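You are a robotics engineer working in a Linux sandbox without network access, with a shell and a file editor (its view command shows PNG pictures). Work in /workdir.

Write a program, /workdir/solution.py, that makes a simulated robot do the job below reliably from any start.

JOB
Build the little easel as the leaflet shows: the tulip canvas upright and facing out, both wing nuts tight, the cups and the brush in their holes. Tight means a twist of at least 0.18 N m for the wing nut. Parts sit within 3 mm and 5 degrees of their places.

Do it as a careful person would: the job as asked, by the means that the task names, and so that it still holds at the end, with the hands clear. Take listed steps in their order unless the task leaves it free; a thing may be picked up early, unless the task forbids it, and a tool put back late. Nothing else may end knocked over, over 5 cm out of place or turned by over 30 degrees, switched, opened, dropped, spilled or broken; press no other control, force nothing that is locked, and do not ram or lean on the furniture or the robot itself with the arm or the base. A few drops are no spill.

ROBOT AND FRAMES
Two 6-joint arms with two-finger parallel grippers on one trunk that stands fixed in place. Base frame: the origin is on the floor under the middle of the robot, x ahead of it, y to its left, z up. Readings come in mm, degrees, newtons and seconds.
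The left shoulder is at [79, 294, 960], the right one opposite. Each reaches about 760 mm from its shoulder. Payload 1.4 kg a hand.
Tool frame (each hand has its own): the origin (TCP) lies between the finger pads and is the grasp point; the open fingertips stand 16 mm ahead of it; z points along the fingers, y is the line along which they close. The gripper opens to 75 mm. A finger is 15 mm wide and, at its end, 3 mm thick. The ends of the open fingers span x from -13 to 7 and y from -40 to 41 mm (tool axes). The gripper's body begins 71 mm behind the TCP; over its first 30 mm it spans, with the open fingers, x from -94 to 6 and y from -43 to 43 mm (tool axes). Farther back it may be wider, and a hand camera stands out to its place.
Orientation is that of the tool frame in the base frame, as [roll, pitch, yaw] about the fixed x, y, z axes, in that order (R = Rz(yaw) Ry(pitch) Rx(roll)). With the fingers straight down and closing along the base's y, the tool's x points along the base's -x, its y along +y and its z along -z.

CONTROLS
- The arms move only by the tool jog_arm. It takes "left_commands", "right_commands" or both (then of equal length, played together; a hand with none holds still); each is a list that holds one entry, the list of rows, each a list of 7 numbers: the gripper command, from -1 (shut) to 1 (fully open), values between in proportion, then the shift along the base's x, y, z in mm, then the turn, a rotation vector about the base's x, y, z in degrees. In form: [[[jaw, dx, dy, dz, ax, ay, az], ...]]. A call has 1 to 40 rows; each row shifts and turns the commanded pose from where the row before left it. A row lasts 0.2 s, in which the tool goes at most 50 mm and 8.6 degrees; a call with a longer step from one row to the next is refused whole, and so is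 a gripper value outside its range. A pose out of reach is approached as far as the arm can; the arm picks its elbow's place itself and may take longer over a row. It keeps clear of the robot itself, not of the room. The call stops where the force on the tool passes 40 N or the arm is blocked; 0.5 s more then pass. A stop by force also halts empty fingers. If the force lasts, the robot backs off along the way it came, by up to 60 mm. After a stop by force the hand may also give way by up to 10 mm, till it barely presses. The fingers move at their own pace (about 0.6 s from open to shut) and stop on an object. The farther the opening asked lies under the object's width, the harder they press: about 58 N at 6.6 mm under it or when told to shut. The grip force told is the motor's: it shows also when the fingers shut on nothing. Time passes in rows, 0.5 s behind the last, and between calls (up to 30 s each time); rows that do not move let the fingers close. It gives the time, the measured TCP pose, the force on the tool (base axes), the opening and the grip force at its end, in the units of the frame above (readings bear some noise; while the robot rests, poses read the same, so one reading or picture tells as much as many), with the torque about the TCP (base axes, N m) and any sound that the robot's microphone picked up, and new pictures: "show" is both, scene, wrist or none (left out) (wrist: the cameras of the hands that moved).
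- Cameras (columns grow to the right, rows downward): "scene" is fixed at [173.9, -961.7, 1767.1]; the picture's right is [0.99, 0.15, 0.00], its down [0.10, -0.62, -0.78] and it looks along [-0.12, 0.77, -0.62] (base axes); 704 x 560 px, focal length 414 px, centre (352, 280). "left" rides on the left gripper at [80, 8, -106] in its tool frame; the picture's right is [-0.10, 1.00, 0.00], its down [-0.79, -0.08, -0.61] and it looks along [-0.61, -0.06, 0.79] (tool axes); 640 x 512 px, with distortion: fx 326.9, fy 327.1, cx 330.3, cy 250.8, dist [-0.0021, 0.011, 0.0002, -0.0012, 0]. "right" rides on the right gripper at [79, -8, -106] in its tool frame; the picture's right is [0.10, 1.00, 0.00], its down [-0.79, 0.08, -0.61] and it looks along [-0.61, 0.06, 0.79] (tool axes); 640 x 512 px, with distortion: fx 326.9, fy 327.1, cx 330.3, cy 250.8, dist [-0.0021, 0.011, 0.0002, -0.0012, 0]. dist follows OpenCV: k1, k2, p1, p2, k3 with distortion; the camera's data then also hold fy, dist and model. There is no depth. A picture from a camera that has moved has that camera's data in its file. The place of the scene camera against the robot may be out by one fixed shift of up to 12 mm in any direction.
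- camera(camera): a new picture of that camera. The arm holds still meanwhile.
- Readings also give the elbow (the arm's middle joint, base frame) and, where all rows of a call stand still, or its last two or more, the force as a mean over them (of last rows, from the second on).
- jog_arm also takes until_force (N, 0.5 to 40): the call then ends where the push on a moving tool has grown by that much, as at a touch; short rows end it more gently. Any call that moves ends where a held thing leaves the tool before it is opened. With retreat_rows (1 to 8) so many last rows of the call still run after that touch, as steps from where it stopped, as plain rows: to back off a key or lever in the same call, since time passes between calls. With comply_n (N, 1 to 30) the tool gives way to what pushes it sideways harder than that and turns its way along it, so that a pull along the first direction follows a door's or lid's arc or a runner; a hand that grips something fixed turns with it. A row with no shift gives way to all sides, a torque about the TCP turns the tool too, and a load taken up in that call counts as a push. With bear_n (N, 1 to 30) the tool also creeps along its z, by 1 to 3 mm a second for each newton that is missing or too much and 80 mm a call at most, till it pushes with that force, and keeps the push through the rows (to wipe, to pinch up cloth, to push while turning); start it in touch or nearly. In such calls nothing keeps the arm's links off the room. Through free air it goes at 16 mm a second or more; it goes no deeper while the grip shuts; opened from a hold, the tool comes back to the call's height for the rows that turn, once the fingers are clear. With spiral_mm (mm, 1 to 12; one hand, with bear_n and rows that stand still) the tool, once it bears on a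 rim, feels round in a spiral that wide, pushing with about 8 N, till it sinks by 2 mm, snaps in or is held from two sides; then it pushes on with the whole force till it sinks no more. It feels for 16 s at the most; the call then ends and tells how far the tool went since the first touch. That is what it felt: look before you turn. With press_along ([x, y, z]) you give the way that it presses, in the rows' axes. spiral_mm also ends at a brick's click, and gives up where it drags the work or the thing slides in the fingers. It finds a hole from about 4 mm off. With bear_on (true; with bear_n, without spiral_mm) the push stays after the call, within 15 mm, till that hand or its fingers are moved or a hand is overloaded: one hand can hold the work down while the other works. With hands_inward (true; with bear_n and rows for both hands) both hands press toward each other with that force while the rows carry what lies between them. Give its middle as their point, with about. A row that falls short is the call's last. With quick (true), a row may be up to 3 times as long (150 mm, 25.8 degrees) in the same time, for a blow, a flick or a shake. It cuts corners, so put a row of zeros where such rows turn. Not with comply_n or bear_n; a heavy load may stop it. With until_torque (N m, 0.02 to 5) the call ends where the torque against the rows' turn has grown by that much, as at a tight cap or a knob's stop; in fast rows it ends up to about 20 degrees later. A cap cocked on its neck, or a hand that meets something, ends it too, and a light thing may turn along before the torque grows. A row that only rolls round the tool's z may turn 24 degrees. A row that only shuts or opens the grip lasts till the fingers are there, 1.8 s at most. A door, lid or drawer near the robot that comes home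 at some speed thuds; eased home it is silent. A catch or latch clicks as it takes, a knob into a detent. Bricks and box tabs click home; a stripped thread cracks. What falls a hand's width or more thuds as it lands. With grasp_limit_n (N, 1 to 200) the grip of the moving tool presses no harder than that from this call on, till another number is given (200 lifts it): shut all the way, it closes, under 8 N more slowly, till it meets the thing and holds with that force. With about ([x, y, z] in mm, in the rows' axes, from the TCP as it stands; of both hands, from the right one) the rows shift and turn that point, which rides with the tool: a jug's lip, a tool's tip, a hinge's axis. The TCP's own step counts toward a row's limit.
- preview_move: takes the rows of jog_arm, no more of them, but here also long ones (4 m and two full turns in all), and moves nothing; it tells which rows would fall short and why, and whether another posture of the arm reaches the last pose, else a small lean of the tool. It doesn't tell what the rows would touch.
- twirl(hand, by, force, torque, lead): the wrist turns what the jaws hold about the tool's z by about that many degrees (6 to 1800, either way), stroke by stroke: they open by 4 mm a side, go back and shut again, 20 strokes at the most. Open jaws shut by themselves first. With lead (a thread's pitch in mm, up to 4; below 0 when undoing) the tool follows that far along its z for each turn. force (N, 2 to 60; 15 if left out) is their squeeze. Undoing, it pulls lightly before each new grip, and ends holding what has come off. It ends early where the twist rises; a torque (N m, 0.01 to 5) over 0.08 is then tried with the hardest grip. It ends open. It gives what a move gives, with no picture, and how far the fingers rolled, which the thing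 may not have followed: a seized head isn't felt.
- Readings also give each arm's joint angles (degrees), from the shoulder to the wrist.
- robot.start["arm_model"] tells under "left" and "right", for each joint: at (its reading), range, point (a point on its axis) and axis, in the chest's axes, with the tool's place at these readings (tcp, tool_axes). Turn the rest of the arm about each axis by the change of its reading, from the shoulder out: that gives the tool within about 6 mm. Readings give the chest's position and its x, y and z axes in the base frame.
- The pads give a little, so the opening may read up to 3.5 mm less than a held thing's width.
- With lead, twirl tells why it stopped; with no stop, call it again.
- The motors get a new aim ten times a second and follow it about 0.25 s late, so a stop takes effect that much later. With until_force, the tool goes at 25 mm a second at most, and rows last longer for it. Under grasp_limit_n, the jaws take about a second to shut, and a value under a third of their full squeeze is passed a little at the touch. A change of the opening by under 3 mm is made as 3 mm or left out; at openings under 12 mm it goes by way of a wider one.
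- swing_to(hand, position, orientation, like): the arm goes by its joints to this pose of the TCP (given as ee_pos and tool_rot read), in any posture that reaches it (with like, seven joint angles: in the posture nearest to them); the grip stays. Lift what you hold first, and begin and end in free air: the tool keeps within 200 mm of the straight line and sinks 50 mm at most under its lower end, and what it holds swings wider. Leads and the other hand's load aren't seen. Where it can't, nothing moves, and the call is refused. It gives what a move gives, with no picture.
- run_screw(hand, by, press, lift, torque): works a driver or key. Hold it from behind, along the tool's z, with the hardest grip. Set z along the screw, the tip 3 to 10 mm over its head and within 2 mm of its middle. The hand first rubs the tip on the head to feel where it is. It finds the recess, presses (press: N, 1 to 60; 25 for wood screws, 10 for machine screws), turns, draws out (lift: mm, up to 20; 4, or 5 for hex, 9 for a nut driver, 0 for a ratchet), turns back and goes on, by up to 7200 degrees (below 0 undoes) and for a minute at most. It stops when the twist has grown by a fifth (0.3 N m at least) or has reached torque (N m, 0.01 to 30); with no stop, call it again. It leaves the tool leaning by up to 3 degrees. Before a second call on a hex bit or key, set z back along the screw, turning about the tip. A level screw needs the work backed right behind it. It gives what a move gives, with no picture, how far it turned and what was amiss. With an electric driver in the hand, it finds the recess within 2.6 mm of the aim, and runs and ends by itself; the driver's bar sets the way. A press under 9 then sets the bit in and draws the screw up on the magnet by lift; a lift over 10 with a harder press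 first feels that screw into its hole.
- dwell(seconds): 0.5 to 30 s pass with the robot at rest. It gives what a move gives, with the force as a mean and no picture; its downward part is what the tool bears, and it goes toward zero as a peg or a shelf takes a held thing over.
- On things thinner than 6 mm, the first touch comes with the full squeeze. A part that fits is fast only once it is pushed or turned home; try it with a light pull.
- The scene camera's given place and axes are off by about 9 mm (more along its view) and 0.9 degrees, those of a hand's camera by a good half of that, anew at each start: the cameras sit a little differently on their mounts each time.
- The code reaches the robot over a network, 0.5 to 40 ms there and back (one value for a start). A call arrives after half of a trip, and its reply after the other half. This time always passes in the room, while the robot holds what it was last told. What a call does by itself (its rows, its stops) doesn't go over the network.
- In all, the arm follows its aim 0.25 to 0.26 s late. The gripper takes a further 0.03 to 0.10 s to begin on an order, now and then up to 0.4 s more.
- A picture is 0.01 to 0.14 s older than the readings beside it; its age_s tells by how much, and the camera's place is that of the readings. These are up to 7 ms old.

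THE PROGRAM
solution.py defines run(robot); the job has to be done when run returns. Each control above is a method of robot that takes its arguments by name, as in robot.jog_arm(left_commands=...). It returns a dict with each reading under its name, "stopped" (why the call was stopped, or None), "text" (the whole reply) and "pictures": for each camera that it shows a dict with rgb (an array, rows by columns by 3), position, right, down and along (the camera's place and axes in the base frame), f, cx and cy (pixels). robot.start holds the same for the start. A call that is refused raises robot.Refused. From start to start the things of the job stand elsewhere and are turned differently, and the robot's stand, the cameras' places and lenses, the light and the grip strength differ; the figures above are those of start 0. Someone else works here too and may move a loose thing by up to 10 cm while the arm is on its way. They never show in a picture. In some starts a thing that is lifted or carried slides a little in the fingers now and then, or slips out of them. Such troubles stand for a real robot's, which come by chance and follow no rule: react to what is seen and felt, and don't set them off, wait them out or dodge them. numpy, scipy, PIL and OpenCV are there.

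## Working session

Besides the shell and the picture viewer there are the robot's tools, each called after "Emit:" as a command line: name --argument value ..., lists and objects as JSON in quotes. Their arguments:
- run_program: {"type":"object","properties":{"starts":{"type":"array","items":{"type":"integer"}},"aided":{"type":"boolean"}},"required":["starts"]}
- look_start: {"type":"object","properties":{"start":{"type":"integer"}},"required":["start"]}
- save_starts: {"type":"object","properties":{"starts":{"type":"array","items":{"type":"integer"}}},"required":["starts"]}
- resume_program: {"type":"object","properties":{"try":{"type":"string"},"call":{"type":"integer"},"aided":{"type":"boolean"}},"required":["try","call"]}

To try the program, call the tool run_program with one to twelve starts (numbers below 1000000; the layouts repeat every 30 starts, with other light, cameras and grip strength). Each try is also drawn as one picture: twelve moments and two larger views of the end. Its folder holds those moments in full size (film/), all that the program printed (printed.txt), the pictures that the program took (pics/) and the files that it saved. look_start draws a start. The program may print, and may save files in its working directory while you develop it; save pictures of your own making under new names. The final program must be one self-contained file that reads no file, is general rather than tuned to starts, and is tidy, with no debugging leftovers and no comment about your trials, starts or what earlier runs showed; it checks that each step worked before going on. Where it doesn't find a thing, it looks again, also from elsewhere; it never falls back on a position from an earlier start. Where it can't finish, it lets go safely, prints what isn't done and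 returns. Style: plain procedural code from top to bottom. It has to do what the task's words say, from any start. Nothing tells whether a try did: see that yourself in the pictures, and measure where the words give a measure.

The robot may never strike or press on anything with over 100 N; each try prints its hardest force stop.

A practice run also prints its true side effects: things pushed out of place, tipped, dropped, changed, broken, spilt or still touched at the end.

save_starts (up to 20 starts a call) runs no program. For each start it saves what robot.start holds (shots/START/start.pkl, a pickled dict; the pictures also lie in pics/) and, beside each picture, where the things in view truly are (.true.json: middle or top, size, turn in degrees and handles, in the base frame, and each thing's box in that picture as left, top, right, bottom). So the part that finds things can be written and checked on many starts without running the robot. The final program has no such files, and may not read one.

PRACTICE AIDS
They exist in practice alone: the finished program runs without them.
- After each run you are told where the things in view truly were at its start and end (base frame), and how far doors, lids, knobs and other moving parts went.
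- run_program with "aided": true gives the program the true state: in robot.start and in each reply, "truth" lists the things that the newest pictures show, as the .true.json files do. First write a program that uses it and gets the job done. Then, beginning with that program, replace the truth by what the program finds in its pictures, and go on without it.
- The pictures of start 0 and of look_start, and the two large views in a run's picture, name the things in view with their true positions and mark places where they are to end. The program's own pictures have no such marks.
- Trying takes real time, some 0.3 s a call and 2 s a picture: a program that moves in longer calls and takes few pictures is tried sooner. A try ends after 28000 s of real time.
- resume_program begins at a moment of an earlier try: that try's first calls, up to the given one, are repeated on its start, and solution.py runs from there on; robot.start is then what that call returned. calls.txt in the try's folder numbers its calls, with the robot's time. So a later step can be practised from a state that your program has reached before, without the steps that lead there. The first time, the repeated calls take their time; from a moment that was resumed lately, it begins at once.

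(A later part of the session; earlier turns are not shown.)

```bash
cd /workdir && sed -n 760,1062p src/work.py
```

```text
    """Lowers the washer till the fingertips are just over the crossbar. True if it is seen to be on the stud."""
    held = S['held']
    S['goal'][held['hand']] = way_in(step, goal, height_of(step, goal))
    glide(held['hand'], way_in(step, goal, 4), 2)
    seen = line_up(step, hands)
    off = off_by(held['hand'], way_in(step, goal, 0), held['pose'][:3, 3])
    log('home?', seen, off, (tool(held['hand']) @ held['pose'])[2, 2])
    return seen and norm(off[:2]) < 8 and off[2] < 8


def twist_in(step, goal, hands):
    """Twists the entered peg on, under a push that the loose base can bear. True if it is far enough in to stay."""
    held = S['held']
    hand, out, tip = held['hand'], S['things']['base']['pose'][:3, :3] @ step['out'], apply(held['pose'], step['tips'][0])
    for force in step['force']:
        k = ramp([(0, 0, force / 2), (2, 0, force)] + [(3, 8, force), (3, -8, force)] * 4 + [(3, 0, force)])
        drive(hand, turned(way_in(step, goal, max(height_of(step, goal) - 2, 0)), tip, k[:, :1] * out), -k[:, 1:] * out, tip)
        drive(hand, [way_in(step, goal, height_of(step, goal))] * 3)
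        line_up(step, hands)
        depth = step['lead'] - height_of(step, goal)
        log('twisted', force, depth, off_by(hand, way_in(step, goal, 0), tip))
        if not 1.5 < depth < 6:
            break
    return depth > 3


def insert(step, goal, hands):
    """Works the held part into the mouth of its place and then home."""
    held, lead = S['held'], step['lead']
    hand, out = held['hand'], S['things']['base']['pose'][:3, :3] @ step['out']
    strokes = np.array([leaning(step, goal, signs)[0][[0, 6, 14, 24]] for signs in step['leans']])
    q, slack = solve_arm(hand, strokes)
    free = clearance(hand, q.reshape(-1, 6), opening(hand), obstacles(hand)).reshape(slack.shape)
    ease = np.minimum(slack.min(1), 6) + np.minimum(free.min(1), 3) * 2
    order = [int(k) for k in np.argsort(-ease) if ease[k] > min(ease.max() - 2, 4)]
    log('leans', slack.min(1), free.min(1), order)
    for attempt in range(12):
        settle(hand, way_in(step, goal, lead + 6), apply(held['pose'], np.mean(step['tips'], 0)), 1.5, out, 2)
        line_up(step, hands)
        poses, forces, points = leaning(step, goal, step['leans'][order[attempt % len(order)]])
        settle(hand, poses[0], points[0], 1.0, out, 3)
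        drive(hand, poses[1:], forces[1:], points[1:])
        log('entered?', attempt, height_of(step, goal) - lead, off_by(hand, poses[-1], points[-1]))
        if height_of(step, goal) < lead - step['bite'] and step['finish'](step, goal, hands):
            return
        drive(hand, [tool(hand)] * 2)
    raise Trouble('the ' + held['name'] + ' did not go in')


def bring(step, goal):
    """Takes the held part to just before its place, and the other hand to where it can watch. Gives the hands that see it."""
    hand = S['held']['hand']
    travel(hand, S['things']['base']['pose'] @ frame(step['hover']) @ goal @ inv(S['held']['pose']))
    hands = [hand] + watch(step, goal, [way_in(step, goal, 0), way_in(step, goal, step['lead'])])
    line_up(step, hands)
    return hands


# ---------------------------------------------------------------- checking a fitted part, and pinching a peg home

def see_fitted(view, name, step):
    """How the part that was let go sits in the easel, or None if the view doesn't show it there; and the easel's pose."""
    thing = S['things'][name]
    follow_base([view])
    thing['pose'] = S['things']['base']['pose'] @ thing['seat']
    mate, slide = see_mate(view, step, in_front(view, 'base')), 4 * (step['kind'] == 'peg')
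    prior, others = mate['C'] @ thing['seat'], in_front(view, name)
    hold = firmness(thing['seat'], 1.2 + slide * np.abs(step['out']), (1.5, 1.5, 1.5))
    starts = [mate['C'] @ frame(step['out'] * way * slide) @ thing['seat'] for way in {0, -1, 1, -2, -3, 2} if slide or way == 0]
    part = max((fit(view, thing['model'], start, hold, others, (3, 2, 1.5, 1, 0.8)) for start in starts), key=lambda r: r['support'])
    seat, line = inv(mate['C']) @ part['C'], unit(apply(inv(mate['C']), (0, 0, 0)) - thing['seat'][:3, 3])
    off = gap(thing['seat'], seat)[:3] * (1 - np.abs(step['out']) * (slide > 0))
    log_fit(view, 'placed ' + name, thing['model'], part, others, gap(step['goal'], seat))
    log('placed', name, view['hand'], mate['support'], part['count'], part['support'], gap(step['goal'], seat)[:3], norm(off - line * (off @ line)))
    there = part['support'] > 0.56 and part['count'] > 20 and norm(off - line * (off @ line)) < 3
    return seat if there else None, view['pose'] @ mate['C']


def is_there(name, step):
    """True if a hand's camera shows the part in its place, from where the hands are or from another side."""
    for turn, hand in enumerate([S['things'][name]['by'], OTHER[S['things'][name]['by']]] * 3):
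        if turn > 1:
            poses = lookouts(hand, S['things'][name]['pose'][:3, 3], 160 + 20 * turn, obstacles(hand))
            if len(poses) == 0:
                continue
            travel(hand, poses[0], 75)
        if see_fitted(look(hand), name, step)[0] is not None:
            return True
    return False


PINCH = np.array([-3.0, 0.0, 7.0])


def pinch_costs(hand, step, things, least=2):
    """The least cost of setting the fingers before a peg and behind its upright, first straight and then askew.

    Gives that cost and, in the base's frame, the tool's two poses; the hand comes from the upright's outer side.
    """
    outward = 90 - 90 * np.sign(step['goal'][0, 3])
    flip, pitch, roll, askew = np.array([(180 * (pitch > 0), pitch, roll, askew) for pitch in (-46, -50, -55, -60, 60, 63)
                                         for roll in (0, -4, 4) for askew in (-33, 33)]).T
    poses = np.array([step['goal'] @ shift(y=-4) @ rx(roll) @ rz(outward + flip + turn) @ ry(-pitch) @ frame(R=DOWN) @ frame(-PINCH)
                      for turn in (0 * askew, askew)])
    stations = np.concatenate([poses, shift(y=-8) @ poses[:1], shift(y=-8) @ poses[:1] @ shift(z=-30), poses[1:] @ shift(z=-30)])
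    cost = effort(hand, things['base']['pose'] @ stations, 75, scenery(things), least) + np.abs(roll) / 4 + (pitch > 0)
    return cost.min(), poses[:, cost.argmin()]


def pinch(hand, end, width):
    """Shuts the fingers bit by bit from that opening on, while the tool goes to end, and opens them again."""
    poses = np.concatenate([[S['goal'][hand]] * 3, between(S['goal'][hand], end, 10), [end] * 4])
    S['goal'][hand] = end
    send(hand, forward(hand, beyond(hand, solve_arm(hand, poses)[0])), ramp([(0, width + 8), (3, width), (10, 29), (3, 25)])[:, 0], grasp_limit_n=200)
    log('pinched', opening(hand), S['now'][hand + '_gripper_force'], gap(end, tool(hand)))
    set_grip(hand, 68)


def pinch_home(name, step):
    """Squeezes the entered peg into its upright. True once it is seen to be home.

    The straight pinch ends when the peg's tip comes out behind and meets the finger; the askew one leaves room for the tip,
    and a last straight one sets the peg square again.
    """
    costs, poses = both_hands(pinch_costs, step, S['things'])
    log('pinch', costs)
    if np.isinf(costs.min()):
        raise Trouble('there is no room to press the ' + name + ' home')
    hand, (straight, askew) = list(SIDE)[costs.argmin()], poses[costs.argmin()]
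    park(OTHER[hand])
    travel(hand, S['things']['base']['pose'] @ shift(y=-6) @ straight @ shift(z=-30), 75)
    for attempt in range(5):
        seat, W = see_fitted(look(hand), name, step)
        log_truth(name)
        if seat is not None:
            S['things'][name]['seat'] = seat
        proud = (S['things'][name]['seat'] - step['goal'])[:3, 3] @ step['out']
        if seat is not None and proud < 1.5 + 0.3 * attempt or seat is None and attempt > 0:
            break
        if proud > 6:
            settle(hand, W @ shift(y=1 - proud / 2) @ straight, PINCH, 1.5, tries=2, width=75)
            pinch(hand, W @ shift(y=-1) @ straight, 38 + proud)
        glide(hand, W @ straight)
        settle(hand, W @ shift(y=-1) @ askew, PINCH, 1.5, tries=2)
        pinch(hand, W @ askew, 44)
        glide(hand, W @ shift(y=2) @ straight)
        pinch(hand, S['goal'][hand], 46)
        glide(hand, W @ straight @ shift(z=-30), width=75)
    return seat is not None and proud < 2.7


# ---------------------------------------------------------------- tightening a wing nut

def wrench_costs(hand, step, things, least=2, ends=np.arange(0, 360, 15), span=90):
    """The least cost of turning a nut on its stud by span degrees, so that the grip ends at one of these yaws; that grip and yaw."""
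    W, G = things['base']['pose'], grip_poses('nut')
    stations = np.array([shift(z=z) @ rz(turn) for z in (3, 9) for turn in np.linspace(-8, span + 6, 5)] + [shift(z=35) @ rz(span)])
    T = frame(apply(W, step['goal'][:3, 3])) @ rz(ends)[:, None] @ stations[:, None, None] @ G
    others = boxes_of(block(-22, 22, -22, 22, 0, 24), W @ shift(-2 * step['goal'][0, 3]) @ step['goal'])
    cost = effort(hand, T.reshape(len(T), -1, 4, 4), 46, scenery(things) + others, least).reshape(T.shape[1:3])
    cost += own_costs('nut') + distrust(hand, T[0])
    turn, grip = np.unravel_index(cost.argmin(), cost.shape)
    return cost.min(), G[grip], ends[turn]


def reach_nut(name, step, ends, span):
    """Takes the hand that can best turn the nut so to just over it. Gives that hand, its grip and the yaw to end at, or None."""
    costs, grips, ends = both_hands(wrench_costs, step, without(name), 2, ends, span)
    log('wrench', costs, ends)
    if np.isinf(costs.min()):
        return None
    hand, grip, end = list(SIDE)[costs.argmin()], grips[costs.argmin()], ends[costs.argmin()]
    at = S['things']['base']['pose'] @ S['things'][name]['seat']
    S['failed'].append(dict(hand=hand, T=frame(at[:3, 3]) @ rz(end - 8) @ grip))
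    park(OTHER[hand])
    travel(hand, frame(at[:3, 3] + 25 * UP) @ rz(end + span) @ grip, 46)
    return hand, grip, end


def note_nut(name, pose):
    S['things'][name].update(pose=pose, seat=inv(S['things']['base']['pose']) @ pose)


def see_nut(hand, name, sure=0.62):
    """Notes where the nut stands and how it is turned; other turns are tried unless the fit is sure. True if it is there."""
    view, pose = look(hand), S['things']['base']['pose'] @ S['things'][name]['seat']
    prior = inv(view['pose']) @ pose
    best = fit(view, NUT, best_shift(view, NUT, prior, 6), [2, 2, 1, 0.5, 0.5, 1.5], (), (3, 2, 1.5, 1, 0.8), prior)
    if best['support'] < sure:
        starts = [best_shift(view, NUT, prior @ rz(turn), 12) for turn in range(0, 180, 12)]
        other = max((fit(view, NUT, start, [3, 3, 1, 0.5, 0.5, 5]) for start in starts), key=lambda r: r['support'])
        best = other if other['support'] > best['support'] + 0.04 else best
    seen = view['pose'] @ best['C']
    log_fit(view, 'nut', NUT, best, (), gap(pose, seen))
    note_nut(name, frame(seen[:3, 3]) @ rz(yaw_of(seen)) if best['support'] > 0.55 else pose)
    return best['support'] > 0.55


def grip_nut(hand, name, grip, yaw):
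    """Shuts the fingers on the nut with the grip at that yaw. Gives the nut's place."""
    at = frame(S['things'][name]['pose'][:3, 3])
    settle(hand, at @ rz(yaw) @ grip, inv(grip)[:3, 3], 1.2, tries=2)
    set_grip(hand, 0, 2, grasp_limit_n=200)
    return at


def free_nut(hand, name, grip, start, then=()):
    """Opens the fingers and goes on through the poses then. Notes how far they have turned the nut since that yaw."""
    thing, turn = S['things'][name], wrap(start - yaw_of(tool(hand) @ inv(grip)))
    note_nut(name, thing['pose'] @ rz(-turn))
    thing['turned'] = thing.get('turned', 0) + turn
    S['failed'] = S['failed'] if turn < 20 else []
    drive(hand, [tool(hand)] * 3 + list(then), pace=(30, 8), width=46)


def twist_on(hand):
    """The clockwise torque (N m) of the fingers, from how far the soft joints trail their command."""
    q = angles(hand)
    J = leverage(hand, q, PAD[:3, 3]) / STIFFNESS[:, None]
    usual = np.diag(np.square(0.25 / np.array([5, 5, 5, 0.08, 0.08, 2])))
    return -np.linalg.solve(J.T @ J + usual, J.T @ (joints(hand, S['aim'][hand])[0] - q))[5]


def run_down(name, step):
    """Gives the nut quarter turns, held by its hub and by its wing tips in turn, till it bites. False if it isn't on the stud."""
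    plan, misses = reach_nut(name, step, np.arange(0, 360, 15), 90), 0
    if plan is None:
        raise Trouble('there is no room to turn the ' + name)
    hand, grip, end = plan
    for stroke in range(32):
        seen = see_nut(hand, name)
        start = min(end + 12 + (yaw_of(S['things'][name]['pose']) - end - 12) % 90, end + 96)
        at = grip_nut(hand, name, grip, start)
        misses = misses + 1 if opening(hand) < 9 else 0
        free = misses or drive(hand, at @ rz(np.linspace(start, end, 13)[1:]) @ grip, pace=(30, 8), until_torque=0.15)
        yaw = end + wrap(yaw_of(tool(hand) @ inv(grip)) - end)
        log('stroke', start - end, yaw - end, opening(hand), twist_on(hand))
        if misses > 2 or not misses and (not free or yaw > end + 1.3):
            break
        free_nut(hand, name, grip, start, at @ rz(np.linspace(yaw, end + 90, 13)) @ grip)
    relax(hand)
    free_nut(hand, name, grip, start)
    retreat(hand, 25)
    return see_nut(hand, name, 1) or seen or not misses


def tighten(name, step):
    """Turns the nut on bit by bit, by its wing tips or else by its hub. True once it takes about twice the twist asked for."""
    before = yaw_of(S['things'][name]['pose'])
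    for across, span, width in ((94, 30, 26), (0, 60, 9)):
        plan = reach_nut(name, step, before + across - span - np.array([0, 180]), span)
        if plan:
            break
    else:
        return False
    hand, grip, end = plan
    see_nut(hand, name)
    start = end + span + np.clip(wrap(yaw_of(S['things'][name]['pose']) - before, 180), -6, 6)
    at, twists, tight = grip_nut(hand, name, grip, start), [0, 0, 0], False
    for yaw in np.arange(start - 3, end - 7, -3):
        if tight or opening(hand) < width or not drive(hand, [at @ rz(yaw) @ grip] * 3):
            break
        twists.append(twist_on(hand))
        log('tighten', start - yaw, opening(hand), twists[-1], S['now'][hand + '_ft_torque'][2])
        tight = (twists[-1] > 0.42 or min(twists[-4:]) > 0.32) and S['now'][hand + '_ft_torque'][2] > 0.2
    relax(hand)
    free_nut(hand, name, grip, start)
    retreat(hand, 25)
    see_nut(hand, name, 1)
    return tight


def screw_down(name, step):
    """Runs the nut down and tightens it. False if it isn't on the stud."""
    for attempt in range(9):
        if attempt % 3 == 0 and not run_down(name, step):
            return False
        if tighten(name, step) and S['things'][name]['turned'] > 1200:
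            log('screwed', S['things'][name]['turned'])
            return True
    raise Trouble('the ' + name + ' could not be tightened')


# ---------------------------------------------------------------- the leaflet's steps

def step(kind, place, lead, hover, tips=((0, 0, 0),), out=UP, force=(2.5, 5, 10), sense=1, bite=3.2, finish=press_home,
         leans=((1, 1), (1, -1), (-1, -1), (-1, 1))):
    return dict(kind=kind, goal=shift(*place), lead=lead, hover=np.array(hover, float), tips=tips, out=np.array(out, float),
                force=force, sense=sense, bite=bite, finish=finish, leans=leans)


ENDS = [(x, 0, 0) for x in POSTS]
ONE_WAY = ((1, -1), (-1, -1))
STEPS = ([step('upright', (x, 35, 0), 18, (0, 0, 48), [(0, 0, -18)]) for x in POSTS[::-1]]
         + [step('peg', (x, 27.2, 22), 20, (0, -42, 18), [(0, 20, 0)], (0, -1, 0), (2.5, 3, 3.5),
                 bite=1.2, finish=twist_in, leans=ONE_WAY) for x in POSTS]
         + [step('ledge', (0, 35, 29), 131, (0, 0, 178), ENDS, sense=-1),
            step('canvas', (0, 16.3, 42), 13, (0, -22, 42), ENDS, finish=centre_home, leans=ONE_WAY),
            step('clamp', (0, 35, 132), 28, (0, 0, 75), ENDS, sense=-1),
            step('crossbar', (0, 35, 160), 23, (0, 0, 48), ENDS, sense=-1)]
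         + [step('washer', (x, 35, 172), 11, (0, 0, 36), sense=-1, finish=drop_home) for x in POSTS]
         + [step('nut', (x, 35, 174), 9, (0, 0, 34), sense=-1, bite=0.8, finish=caught) for x in POSTS]
         + [step('cup', (x, -50, -20), 20, (0, 0, 48)) for x in (-45, 45)] + [step('brush', (103, -48, -20), 20, (0, 0, 48))])
```

```bash
cd /workdir && cat src/find.py && cat src/parts.py && cat lg.py
```

```text
# ---------------------------------------------------------------- finding things

CELL = 2.0
GRID = np.stack(np.meshgrid(np.arange(100, 860, CELL), np.arange(-820, 840, CELL), [TABLE], indexing='ij'), -1)[:, :, 0]
COARSE = cv2.resize(GRID, None, fx=1 / 5, fy=1 / 5)
# Each colour's log(red / green) and log(blue / green), less the table's, and how far each may stray from that.
TINTS = {'table': ((0, -0.05), (0.12, 0.3)), 'wood': ((0.4, -0.14), (0.17, 0.25)), 'dark': ((0.6, -0.12), (0.22, 0.3)),
         'brass': ((0.37, -0.7), (0.3, 0.45)), 'blue': ((-0.22, 0.6), (0.3, 0.35)), 'paper': ((0.25, 0.15), (0.2, 0.3)),
         'steel': ((0.3, 0.08), (0.17, 0.2)), 'red': ((1.0, -0.1), (0.55, 0.45))}


def likeness(view, *colours):
    """How much each pixel is of each of these colours."""
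    level = np.log(cv2.GaussianBlur(np.float32(view['rgb']), (0, 0), 0.7) + 3)
    tint = level[..., ::2] - level[..., 1:2]
    green = tint[::3, ::3][(tint[::3, ::3] < [-0.02, -0.2]).all(-1) & (view['blocked'][::3, ::3] == 0)]
    tint -= np.median(green, 0) if len(green) > 300 else np.float32([-0.12, -0.41])
    away = [(tint - np.float32(TINTS[colour][0])) / np.float32(TINTS[colour][1]) for colour in colours]
    return np.dstack([np.clip(1.5 - np.hypot(part[..., 0], part[..., 1]), 0, 1) for part in away])


def pixels(view, points, mask=None):
    """Where the points lie in the view, and how finely it shows a level face there; with a mask, zero on it and outside."""
    P = apply(inv(view['pose']), points)
    uv, shown = project(view, P), P[..., 2] > 40
    shown &= ~hidden(points.reshape(-1, 3), view['pose'][:3, 3], PLATFORM['solids'], 3).reshape(shown.shape)
    if mask is not None:
        shown &= (uv > 2).all(-1) & (uv < np.array(mask.shape[::-1]) - 3).all(-1) & (sample(mask, uv) == 0)
    return uv, shown * (view['pose'][2, 3] - points[..., 2]) * 300 ** 2 / norm(P) ** 3


def covered(view):
    """The pixels that the hand and the known things take up."""
    mask = view['blocked']
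    for thing in S['things'].values():
        mask = cover(view, thing['model'], inv(view['pose']) @ thing['pose'], 2, mask)
    return mask


def from_above(views, colour, levels):
    """A map of the table: 1 where something of that colour stands between the levels, -1 where it is bare, 0 if unknown."""
    total, weights = 0, 0.02
    for view in views:
        layers = np.dstack([likeness(view, colour, 'table'), np.float32(covered(view) == 0)])
        coarse = np.float32([np.dstack(pixels(view, COARSE + level * UP)) for level in levels])
        maps = [cv2.resize(rough, GRID.shape[1::-1]) for rough in coarse]
        found = np.array([cv2.remap(layers, np.ascontiguousarray(fine[..., :2]), None, cv2.INTER_LINEAR) for fine in maps])
        weight = maps[0][..., 2] * (found[..., 2].min(0) > 0.99)
        total, weights = total + weight * (found[..., 0].min(0) - found[..., 1].max(0)), weights + weight
    return total / weights


def find_table(views):
    """Notes the low and the high corner of the green table top."""
    green = cv2.blur(from_above(views, 'wood', [0]), (5, 5)) < -0.3
    labels = cv2.connectedComponents(cv2.morphologyEx(green.astype(np.uint8), cv2.MORPH_OPEN, np.ones((7, 7))))[1]
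    sizes = np.bincount(labels.ravel()) * (np.arange(labels.max() + 1) > 0)
    S['table'] = np.percentile(GRID[sizes[labels] > sizes.max() / 10][:, :2], [0.2, 99.8], axis=0)


def on_table(points, margin):
    return ((points[..., :2] > S['table'][0] + margin) & (points[..., :2] < S['table'][1] - margin)).all(-1)


def footprint(model, pose, border):
    """A filter that answers to the model's outline from above, with bare table round it."""
    bodies = [apply(pose, body['corners']) for body in model['solids']]
    bodies = [corners[:, 1::-1] / CELL for corners in bodies if corners[:, 2].min() < 15]
    half = int(np.abs(np.vstack(bodies)).max()) + border + 2
    inside = np.zeros((2 * half + 1,) * 2, np.uint8)
    for corners in bodies:
        cv2.fillConvexPoly(inside, cv2.convexHull(np.round((corners + half) * 8).astype(np.int32)), 1, shift=3)
    outside = cv2.dilate(inside, np.ones((2 * border + 1,) * 2)) - inside
    return np.float32(inside / inside.sum() - outside / outside.sum())


def centred(model, rest):
    """The resting pose, shifted so that the middle of what lies on the table is at the origin."""
    corners = apply(rest, np.vstack([body['corners'] for body in model['solids']]))
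    low = corners[corners[:, 2] < 15]
    return frame(-(low.min(0) + low.max(0)) / 2 * [1, 1, 0]) @ rest


def guesses(views, kind, rest, count):
    """The likeliest places of a thing of that kind, by its colour and its outline from above, each with its score."""
    model = KINDS[kind].get('sign', KINDS[kind]['model'])
    rest, seen = centred(model, rest), from_above(views, KINDS[kind]['colour'], KINDS[kind]['levels'])
    best, yaws = np.zeros(seen.shape, np.float32), np.zeros(seen.shape)
    for yaw in range(0, 360, 5 if np.ptp(bounds(model)) > 60 else 15):
        score = cv2.filter2D(seen, -1, footprint(model, rz(yaw) @ rest, 3))
        yaws[score > best], best = yaw, np.maximum(score, best)
    best *= on_table(GRID, 10)
    for _ in range(count):
        cell = np.unravel_index(best.argmax(), best.shape)
        yield best[cell], [frame(GRID[cell]) @ rz(yaws[cell] + flip) @ rest for flip in (0, 180)]
        best[norm(GRID - GRID[cell]) < 20] = 0


def judge(views, name, reach):
    """Refines a thing's place in the views. Gives the share of its edges that they bear out."""
    thing = S['things'][name]
    results = [sight(view, name, reach, max(reach, 4)) for view in views]
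    weights = np.array([r['count'] / norm(r['C'][:3, 3]) for r in results]) ** 2 + 1e-9
    trust = weights * np.array([r['support'] for r in results]) ** 6 + 1e-15
    thing['pose'] = nudged(thing['pose'], np.average([gap(thing['pose'], r['pose'])[[0, 1, 5]] for r in results], 0, trust))
    return np.average([r['support'] for r in results], 0, weights) * min(max(r['count'] for r in results) / 45, 1)


def locate(views, name, hints=(), least=0.85):
    """Searches the views for a thing, among all that is not known yet, and notes it if found. Gives the places that look like it."""
    kind, masks, found = name.split()[0], [covered(view) for view in views], []
    points = KINDS[kind]['model']['points']
    tries = [(0.3 if k else 0.6, [pose]) for k, pose in enumerate(hints)]
    for k, (score, poses) in enumerate(tries + [guess for guess in guesses(views, kind, KINDS[kind]['rest'], 5) if guess[0] > 0.42]):
        shown = [np.sqrt(pixels(view, apply(poses[0], points), mask)[1].clip(0)).sum() for view, mask in zip(views, masks)]
        best = [views[k] for k in np.argsort(shown)[-3:]]
        for pose in poses:
            S['things'][name] = easel(pose) if kind == 'base' else new_thing(kind, pose)
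            judge(best, name, np.clip(np.ptp(points, axis=0).max() / 12, 5, 30))
            support = judge(best, name, 2) * on_table(S['things'][name]['pose'][:3, 3], 0)
            thing = S['things'].pop(name)
            inside = room(apply(thing['pose'], fill(thing['model'], 8)[:, None, :3]), np.zeros(1), scenery(S['things'])) < 0
            if inside.mean() < 0.25 or k < len(hints):
                found.append((support + score / 3, support, score, thing))
    log('locate', name, *[np.array(f[1:3]) for f in sorted(found, key=lambda f: -f[0])[:4]])
    found.sort(key=lambda f: -f[0])
    S['things'].update([(name, thing) for total, support, score, thing in found if support > least - 0.35 and total > least][:1])
    return [apply(thing['pose'], points.mean(0)) for total, support, score, thing in found if score > 0.62]


def learn_from_base(views):
    """Finds the base while the arms' errors are still unknown, and learns them from where each view shows it."""
    def fits(pose, reach):
        return [fit(view, BASE, best_shift(view, BASE, inv(view['pose']) @ pose, reach), [30, 30, 30, 8, 8, 8],
                    widths=(8, 6, 4, 2.5, 1.5, 1, 0.8)) for view in views]

    poses = [pose for score, pair in guesses(views, 'base', KINDS['base']['rest'], 2) for pose in pair]
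    pose, results = max(((pose, fits(pose, 45)) for pose in poses), key=lambda p: sum(r['support'] ** 4 * r['count'] for r in p[1]))
    S['marks'] = [pose]
    for _ in range(3):
        good = [(view, r) for view, r in zip(views, results) if r['support'] > 0.75 and r['count'] > 100]
        log('base', S['marks'][0][:2, 3], yaw_of(S['marks'][0]), [(r['count'], round(r['support'], 2)) for r in results if r['count']])
        if not good:
            raise Trouble('the base was not found')
        S['sights'] = []
        for view, result in good:
            note_sight(view, result, 0)
        calibrate()
        for view in views:
            view['pose'] = camera_pose(view['hand'], view['q'])
        results = fits(S['marks'][0], 8)
    S['things']['base'] = easel(S['marks'][0])


SPOTS = GRID[30::8, ::8].reshape(-1, 3) + 8 * UP


def look_round(wanted, nearest):
    """Takes a view, from that distance or farther, of as much as it can of the spots of the table that are wanted."""
    options = []
    for hand in SIDE:
        for point, distance in zip(S['chance'].choice(SPOTS, 6, p=wanted / wanted.sum()), nearest + np.array([0, 0, 60, 60, 120, 180])):
            for T in lookouts(hand, point, distance, scenery(S['things']) + S['keep_off'])[:5]:
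                view = dict(S['blank'][hand], pose=T @ S['mount'][hand])
                options.append((wanted @ np.minimum(pixels(view, SPOTS, covered(view))[1], (240 / nearest) ** 2), hand, T))
    for gain, hand, T in sorted(options, key=lambda option: -option[0])[:5]:
        with contextlib.suppress(Trouble):
            park(OTHER[hand])
            travel(hand, T, 75)
            return [look(hand)]
    return []


def on_rack():
    """Places on the rack's plate and ridges where a washer might lie."""
    seats = [(x, y, 16) for x in (-10, 0, 10) for y in (-55, -100)] + [(x, y, 8) for x in (-15, -5, 5, 15) for y in (-32, -38, -72, -82, -116)]
    taken = np.array([thing['pose'][:3, 3] for thing in S['things'].values()])
    return [pose for pose in S['things']['rack']['pose'] @ frame(seats) if norm(pose[:3, 3] - taken).min() > 18]


def hunt(name, views=()):
    """Looks for a thing till it is found: round where it was, wherever else it could lie, and closely at what is like it."""
    views, wanted, hints = list(views), on_table(SPOTS, 15) * np.clip(8 - SPOTS[:, 0] / 100, 1e-3, 1), []
    lost = S['things'].get(name)
    if lost:
        corners = apply(lost['pose'], np.vstack([body['corners'] for body in lost['model']['solids']]))
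        if corners[:, 2].max() > TABLE + 20:
            for hand in SIDE:
                park(hand)
            S['keep_off'] = [(np.eye(4), corners.min(0) - [100, 100, 0], corners.max(0) + [100, 100, 0])]
        hints = [S['things'].pop(name)['pose']] + (on_rack() if lost['kind'] == 'washer' else [])
        wanted *= 0.01 + np.exp(-(norm((SPOTS - corners.mean(0))[:, :2]) / 90) ** 2)
    fresh, visited = views, [np.zeros(3)]
    for attempt in range(16):
        suspects = locate(views, name, hints, 0.85 - 0.011 * attempt) if fresh else []
        if name in S['things']:
            S['things'][name]['hunted'] = True
            S['doubts'].discard(name)
            S['keep_off'] = []
            return views
        for view in fresh:
            wanted *= np.exp(-2.5 * pixels(view, SPOTS, covered(view))[1].clip(0, 1))
        if suspects and 2 * len(visited) < attempt + 3:
            visited.append(min(suspects, key=lambda spot: (norm(spot - visited) < 25).sum()))
            fresh = look_round(np.exp(-norm(SPOTS - visited[-1]) / 15), 170)
        else:
            fresh = look_round(wanted, 220)
        views = views + fresh
    S['things'].update({name: lost} if lost else {})
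    raise Trouble('the ' + name + ' was not found')


def turn_tulips_front(views):
    """Gives the canvas the pose, of the two that its outline allows, that has the red of the tulips on its front."""
    thing, red = S['things']['canvas'], {-1: [0.0], 1: [0.0]}
    for view in views:
        side = int(np.sign(apply(inv(thing['pose']), view['pose'][:3, 3])[1]))
        face = np.stack(np.meshgrid(np.arange(-60, 60, 2), [6 * side], np.arange(35, 80, 2)), -1).reshape(-1, 3)
        uv, weight = pixels(view, apply(thing['pose'], face), view['blocked'])
        red[side] += [sample(likeness(view, 'red')[..., 0], uv[weight > 0]).mean() - 0.02] if (weight > 0).mean() > 0.7 else []
    log('tulips', red)
    if sum(red[1]) > sum(red[-1]):
        thing['pose'] = thing['pose'] @ rz(180)


SURVEY = [(250, 440, 990, -70, 0), (400, 370, 1020, 5, 25), (300, 330, 1000, 0, 0), (300, 200, 990, -90, 0),
          (330, 110, 1000, -80, 22), (400, 110, 1020, -15, 25), (310, 100, 990, -20, 0)]
SOUGHT = ['leaflet', 'ledge', 'rack', 'clamp', 'upright 1', 'upright 2', 'crossbar', 'stand',
          'cup 1', 'cup 2', 'peg 1', 'peg 2', 'nut 1', 'nut 2']


def add_contents(name, views):
    """Adds the parts that a holder holds."""
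    things = S['things']
    if name == 'stand':
        things['stand']['model'] = STAND
        things['canvas'] = new_thing('canvas', things['stand']['pose'] @ shift(z=5))
        turn_tulips_front(views)
    if name == 'rack':
        for part, seat in (('brush', (0, 0, 4)), ('washer 1', (0, -55, 16)), ('washer 2', (0, -100, 16))):
            things[part] = new_thing(part.split()[0], things['rack']['pose'] @ shift(*seat))


def survey():
    """Learns the arms' errors and finds all that is on the table."""
    views = []
    park('right')
    for hand in SIDE:
        park(hand)
        find_camera(hand)
        for place in SURVEY:
            travel(hand, posture(hand, *place))
            views.append(look(hand))
        park(hand)
    find_table(views)
    learn_from_base(views)
    find_table(views)
    for name in SOUGHT:
        locate(views, name)
        if name in S['things']:
            add_contents(name, views)
    for name in SOUGHT:
        if name not in S['things']:
            views = hunt(name, views)
            add_contents(name, views)
    log('things', {name: np.round([*thing['pose'][:2, 3], yaw_of(thing['pose'])]).tolist() for name, thing in S['things'].items()}, S['table'])
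LEAFLET = shape(8, outline([(-210, 0, 1), (210, 0, 1), (210, 167, 265), (-210, 167, 265)]),
                *[{'solids': [solid([(x, y, z) for x in (-210, 210) for z in (low, low + 33) for y in (0.63 * z + 1, 193)])]}
                  for low in range(0, 264, 33)])


def grips(spots, yaws, pitches, width, lying=np.eye(4), best=0):
    """Ways to hold a part: the tool's pose in the part's frame, the width held and a cost.

    A spot is (x, y, height of the lowest fingertip corner, cost); with a pitch over 0 the hand leans to its camera's side.
    """
    found = []
    for (x, y, z, cost), yaw, pitch in itertools.product(spots, yaws, pitches):
        p = np.radians(pitch)
        z = z + 6 * np.cos(p) + max(7 * np.sin(p), -3.5 * np.sin(p))
        pose = inv(lying) @ shift(x, y, z) @ rz(yaw) @ ry(-pitch) @ frame(R=DOWN) @ inv(PAD)
        found.append({'pose': pose, 'width': width, 'cost': cost + ((pitch - best) / 45) ** 2})
    return found


def spins(turn, step, about_point=(0, 0, 0)):
    return frame(about_point) @ turn(np.arange(0, 360, step)) @ inv(frame(about_point))


PAD = shift(-1.5, 0, 10)
PITCHES = (-32, -24, -16, -8, 0, 10, 20, 30, 38, 45, 51)
LYING = shift(z=7.8) @ ry(90)
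ONLY = np.eye(4)[None]

# For each kind of part: its model, how it rests on the table, the turns that leave it the same, and the ways to hold it.
KINDS = {
    'base': dict(model=BASE, colour='wood', levels=(5, 24), weight=1.5, middle=(0, -50, -5), rest=shift(z=26), same=ONLY,
                 grips=grips([(0, -50, -10, 0)], (90, -90), PITCHES[1:], 58.5, best=15)),
    'upright': dict(model=UPRIGHT, colour='wood', levels=(3, 12), weight=0.33, middle=(0, 0, 70), rest=LYING, same=spins(rz, 180),
                    grips=grips([(z, 0, 2.5, abs(z - 70) / 80) for z in (45, 70, 95)], (0, 180), PITCHES + (42, 48), 15.6, LYING)),
    'peg': dict(model=PEG, colour='dark', levels=(4, 10), weight=0.03, middle=(0, -9, 0), rest=shift(z=7), same=spins(ry, 90),
                grips=grips([(0, -13, -4.8, 0)], (90, -90), PITCHES + (48,), 13.8)),
    'ledge': dict(model=LEDGE, colour='wood', levels=(3, 24), weight=1.3, middle=(0, -10, 12), rest=shift(), same=ONLY,
                  grips=grips([(x, -10.3, 9, abs(x) / 60) for x in (-78, -72, -35, 0, 35, 72, 78)], (0, 180), PITCHES + (48,), 50.8)),
    'canvas': dict(model=CANVAS, colour='paper', levels=(40, 75, 88), weight=0.6, middle=(0, 0, 45), rest=shift(), same=ONLY,
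                   askew=(3, 6, 8, 10), grips=grips([(x, 0, 68, abs(x) / 40) for x in (-60, -45, -30, -20, -10, 0, 10, 20, 30, 45, 60)],
                                                    (0, 180), PITCHES + (60, 70), 12)),
    'clamp': dict(model=CLAMP, colour='dark', levels=(2, 10), weight=0.62, middle=(0, -15, 6), rest=shift(), same=ONLY,
                  grips=grips([(x, -14.6, 2.5, abs(x) / 30) for x in (-25, -12, 0, 12, 25)], (0, 180), PITCHES, 56)),
    'crossbar': dict(model=CROSSBAR, colour='wood', levels=(2, 10), weight=0.25, middle=(0, 0, 6), rest=shift(), same=spins(rz, 180),
                     grips=grips([(x, 0, 2.5, abs(x) / 30) for x in (-25, -12, 0, 12, 25)], (0,), PITCHES, 22)),
    'washer': dict(model=WASHER, askew=(), colour='steel', levels=(1,), weight=0.04, middle=(0, 0, 1), rest=shift(), same=spins(rz, 10),
                   grips=grips([(0, 0, -3, 0)], (0,), (-16, -8, 0), 20, best=8) + grips([(0, 0, -4.5, 0)], (0,), (10, 20, 30, 38), 20, best=8)
                   + [dict(grip, dip=5) for grip in grips([(2, 0, 3, 4)], (0,), (5, 12, 20), 20)]),
    'nut': dict(model=NUT, colour='brass', levels=(4, 9), weight=0.15, middle=(0, 0, 7), rest=shift(), same=spins(rz, 180),
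                grips=grips([(0, 0, 1.5, 0)], (0,), PITCHES, 13.8, best=25)),
    'cup': dict(model=CUP, askew=(), colour='blue', levels=(5, 38), weight=0.15, force=12, middle=(0, 0, 20), rest=shift(), same=spins(rz, 15),
                grips=grips([(0, 0, 25, 0)], (0,), PITCHES, 33, best=15)),
    'brush': dict(model=BRUSH, askew=(), colour='red', levels=(4,), weight=0.06, middle=(0, 0, 65), rest=shift(z=4.8) @ ry(90),
                  same=spins(rz, 15), grips=grips([(0, 0, 55, 0)], (0,), PITCHES, 9.6, best=30)),
    'rack': dict(model=RACK, colour='wood', levels=(1, 7), rest=shift()),
    'stand': dict(model=joined((STAND, np.eye(4)), (CANVAS, shift(z=5))), sign=block(-50, 50, -21, -7, 0, 18), colour='wood',
                  levels=(3, 15), rest=shift()),
    'leaflet': dict(model=LEAFLET, colour='paper', levels=(0,), rest=shift()),
}
# python lg.py DIR [from-regex] [extra-drop-regex]: compact log
import sys,re
d=sys.argv[1]; L=open(f'runs/{d}/log.txt').read().split('\n')
if len(sys.argv)>2 and sys.argv[2]:
    i=[k for k,l in enumerate(L) if re.search(sys.argv[2],l)]; L=L[i[0]:] if i else L[-20:]
drop=r"\] +fit |calibrate|mount|settle|line_up|leans|watch|eased|'base'|lifted|TRUTH|\] things|\] sites|\] base |^$"+('|'+sys.argv[3] if len(sys.argv)>3 else '')
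out=[]; run=[]
def flush():
    if run:
        out.append('   (%d strokes, %d tighten, %d reach; last: %s)'%(sum('stroke' in l for l in run),sum('tighten' in l for l in run),sum('!!' in l for l in run),run[-1][:60])); run.clear()
for l in L:
    if re.search(drop,l): continue
    if re.search(r'\] (stroke|tighten)|would meet the other|torque grew',l): run.append(l); continue
    flush()
    if 'entered?' in l:
        w=l.split()
        if out and 'entered?' in out[-1]: out[-1]+=' '+w[3]; continue
        l=' '.join(w[:2]+w[3:4])
    out.append(l[:130])
flush(); print('\n'.join(out))
```

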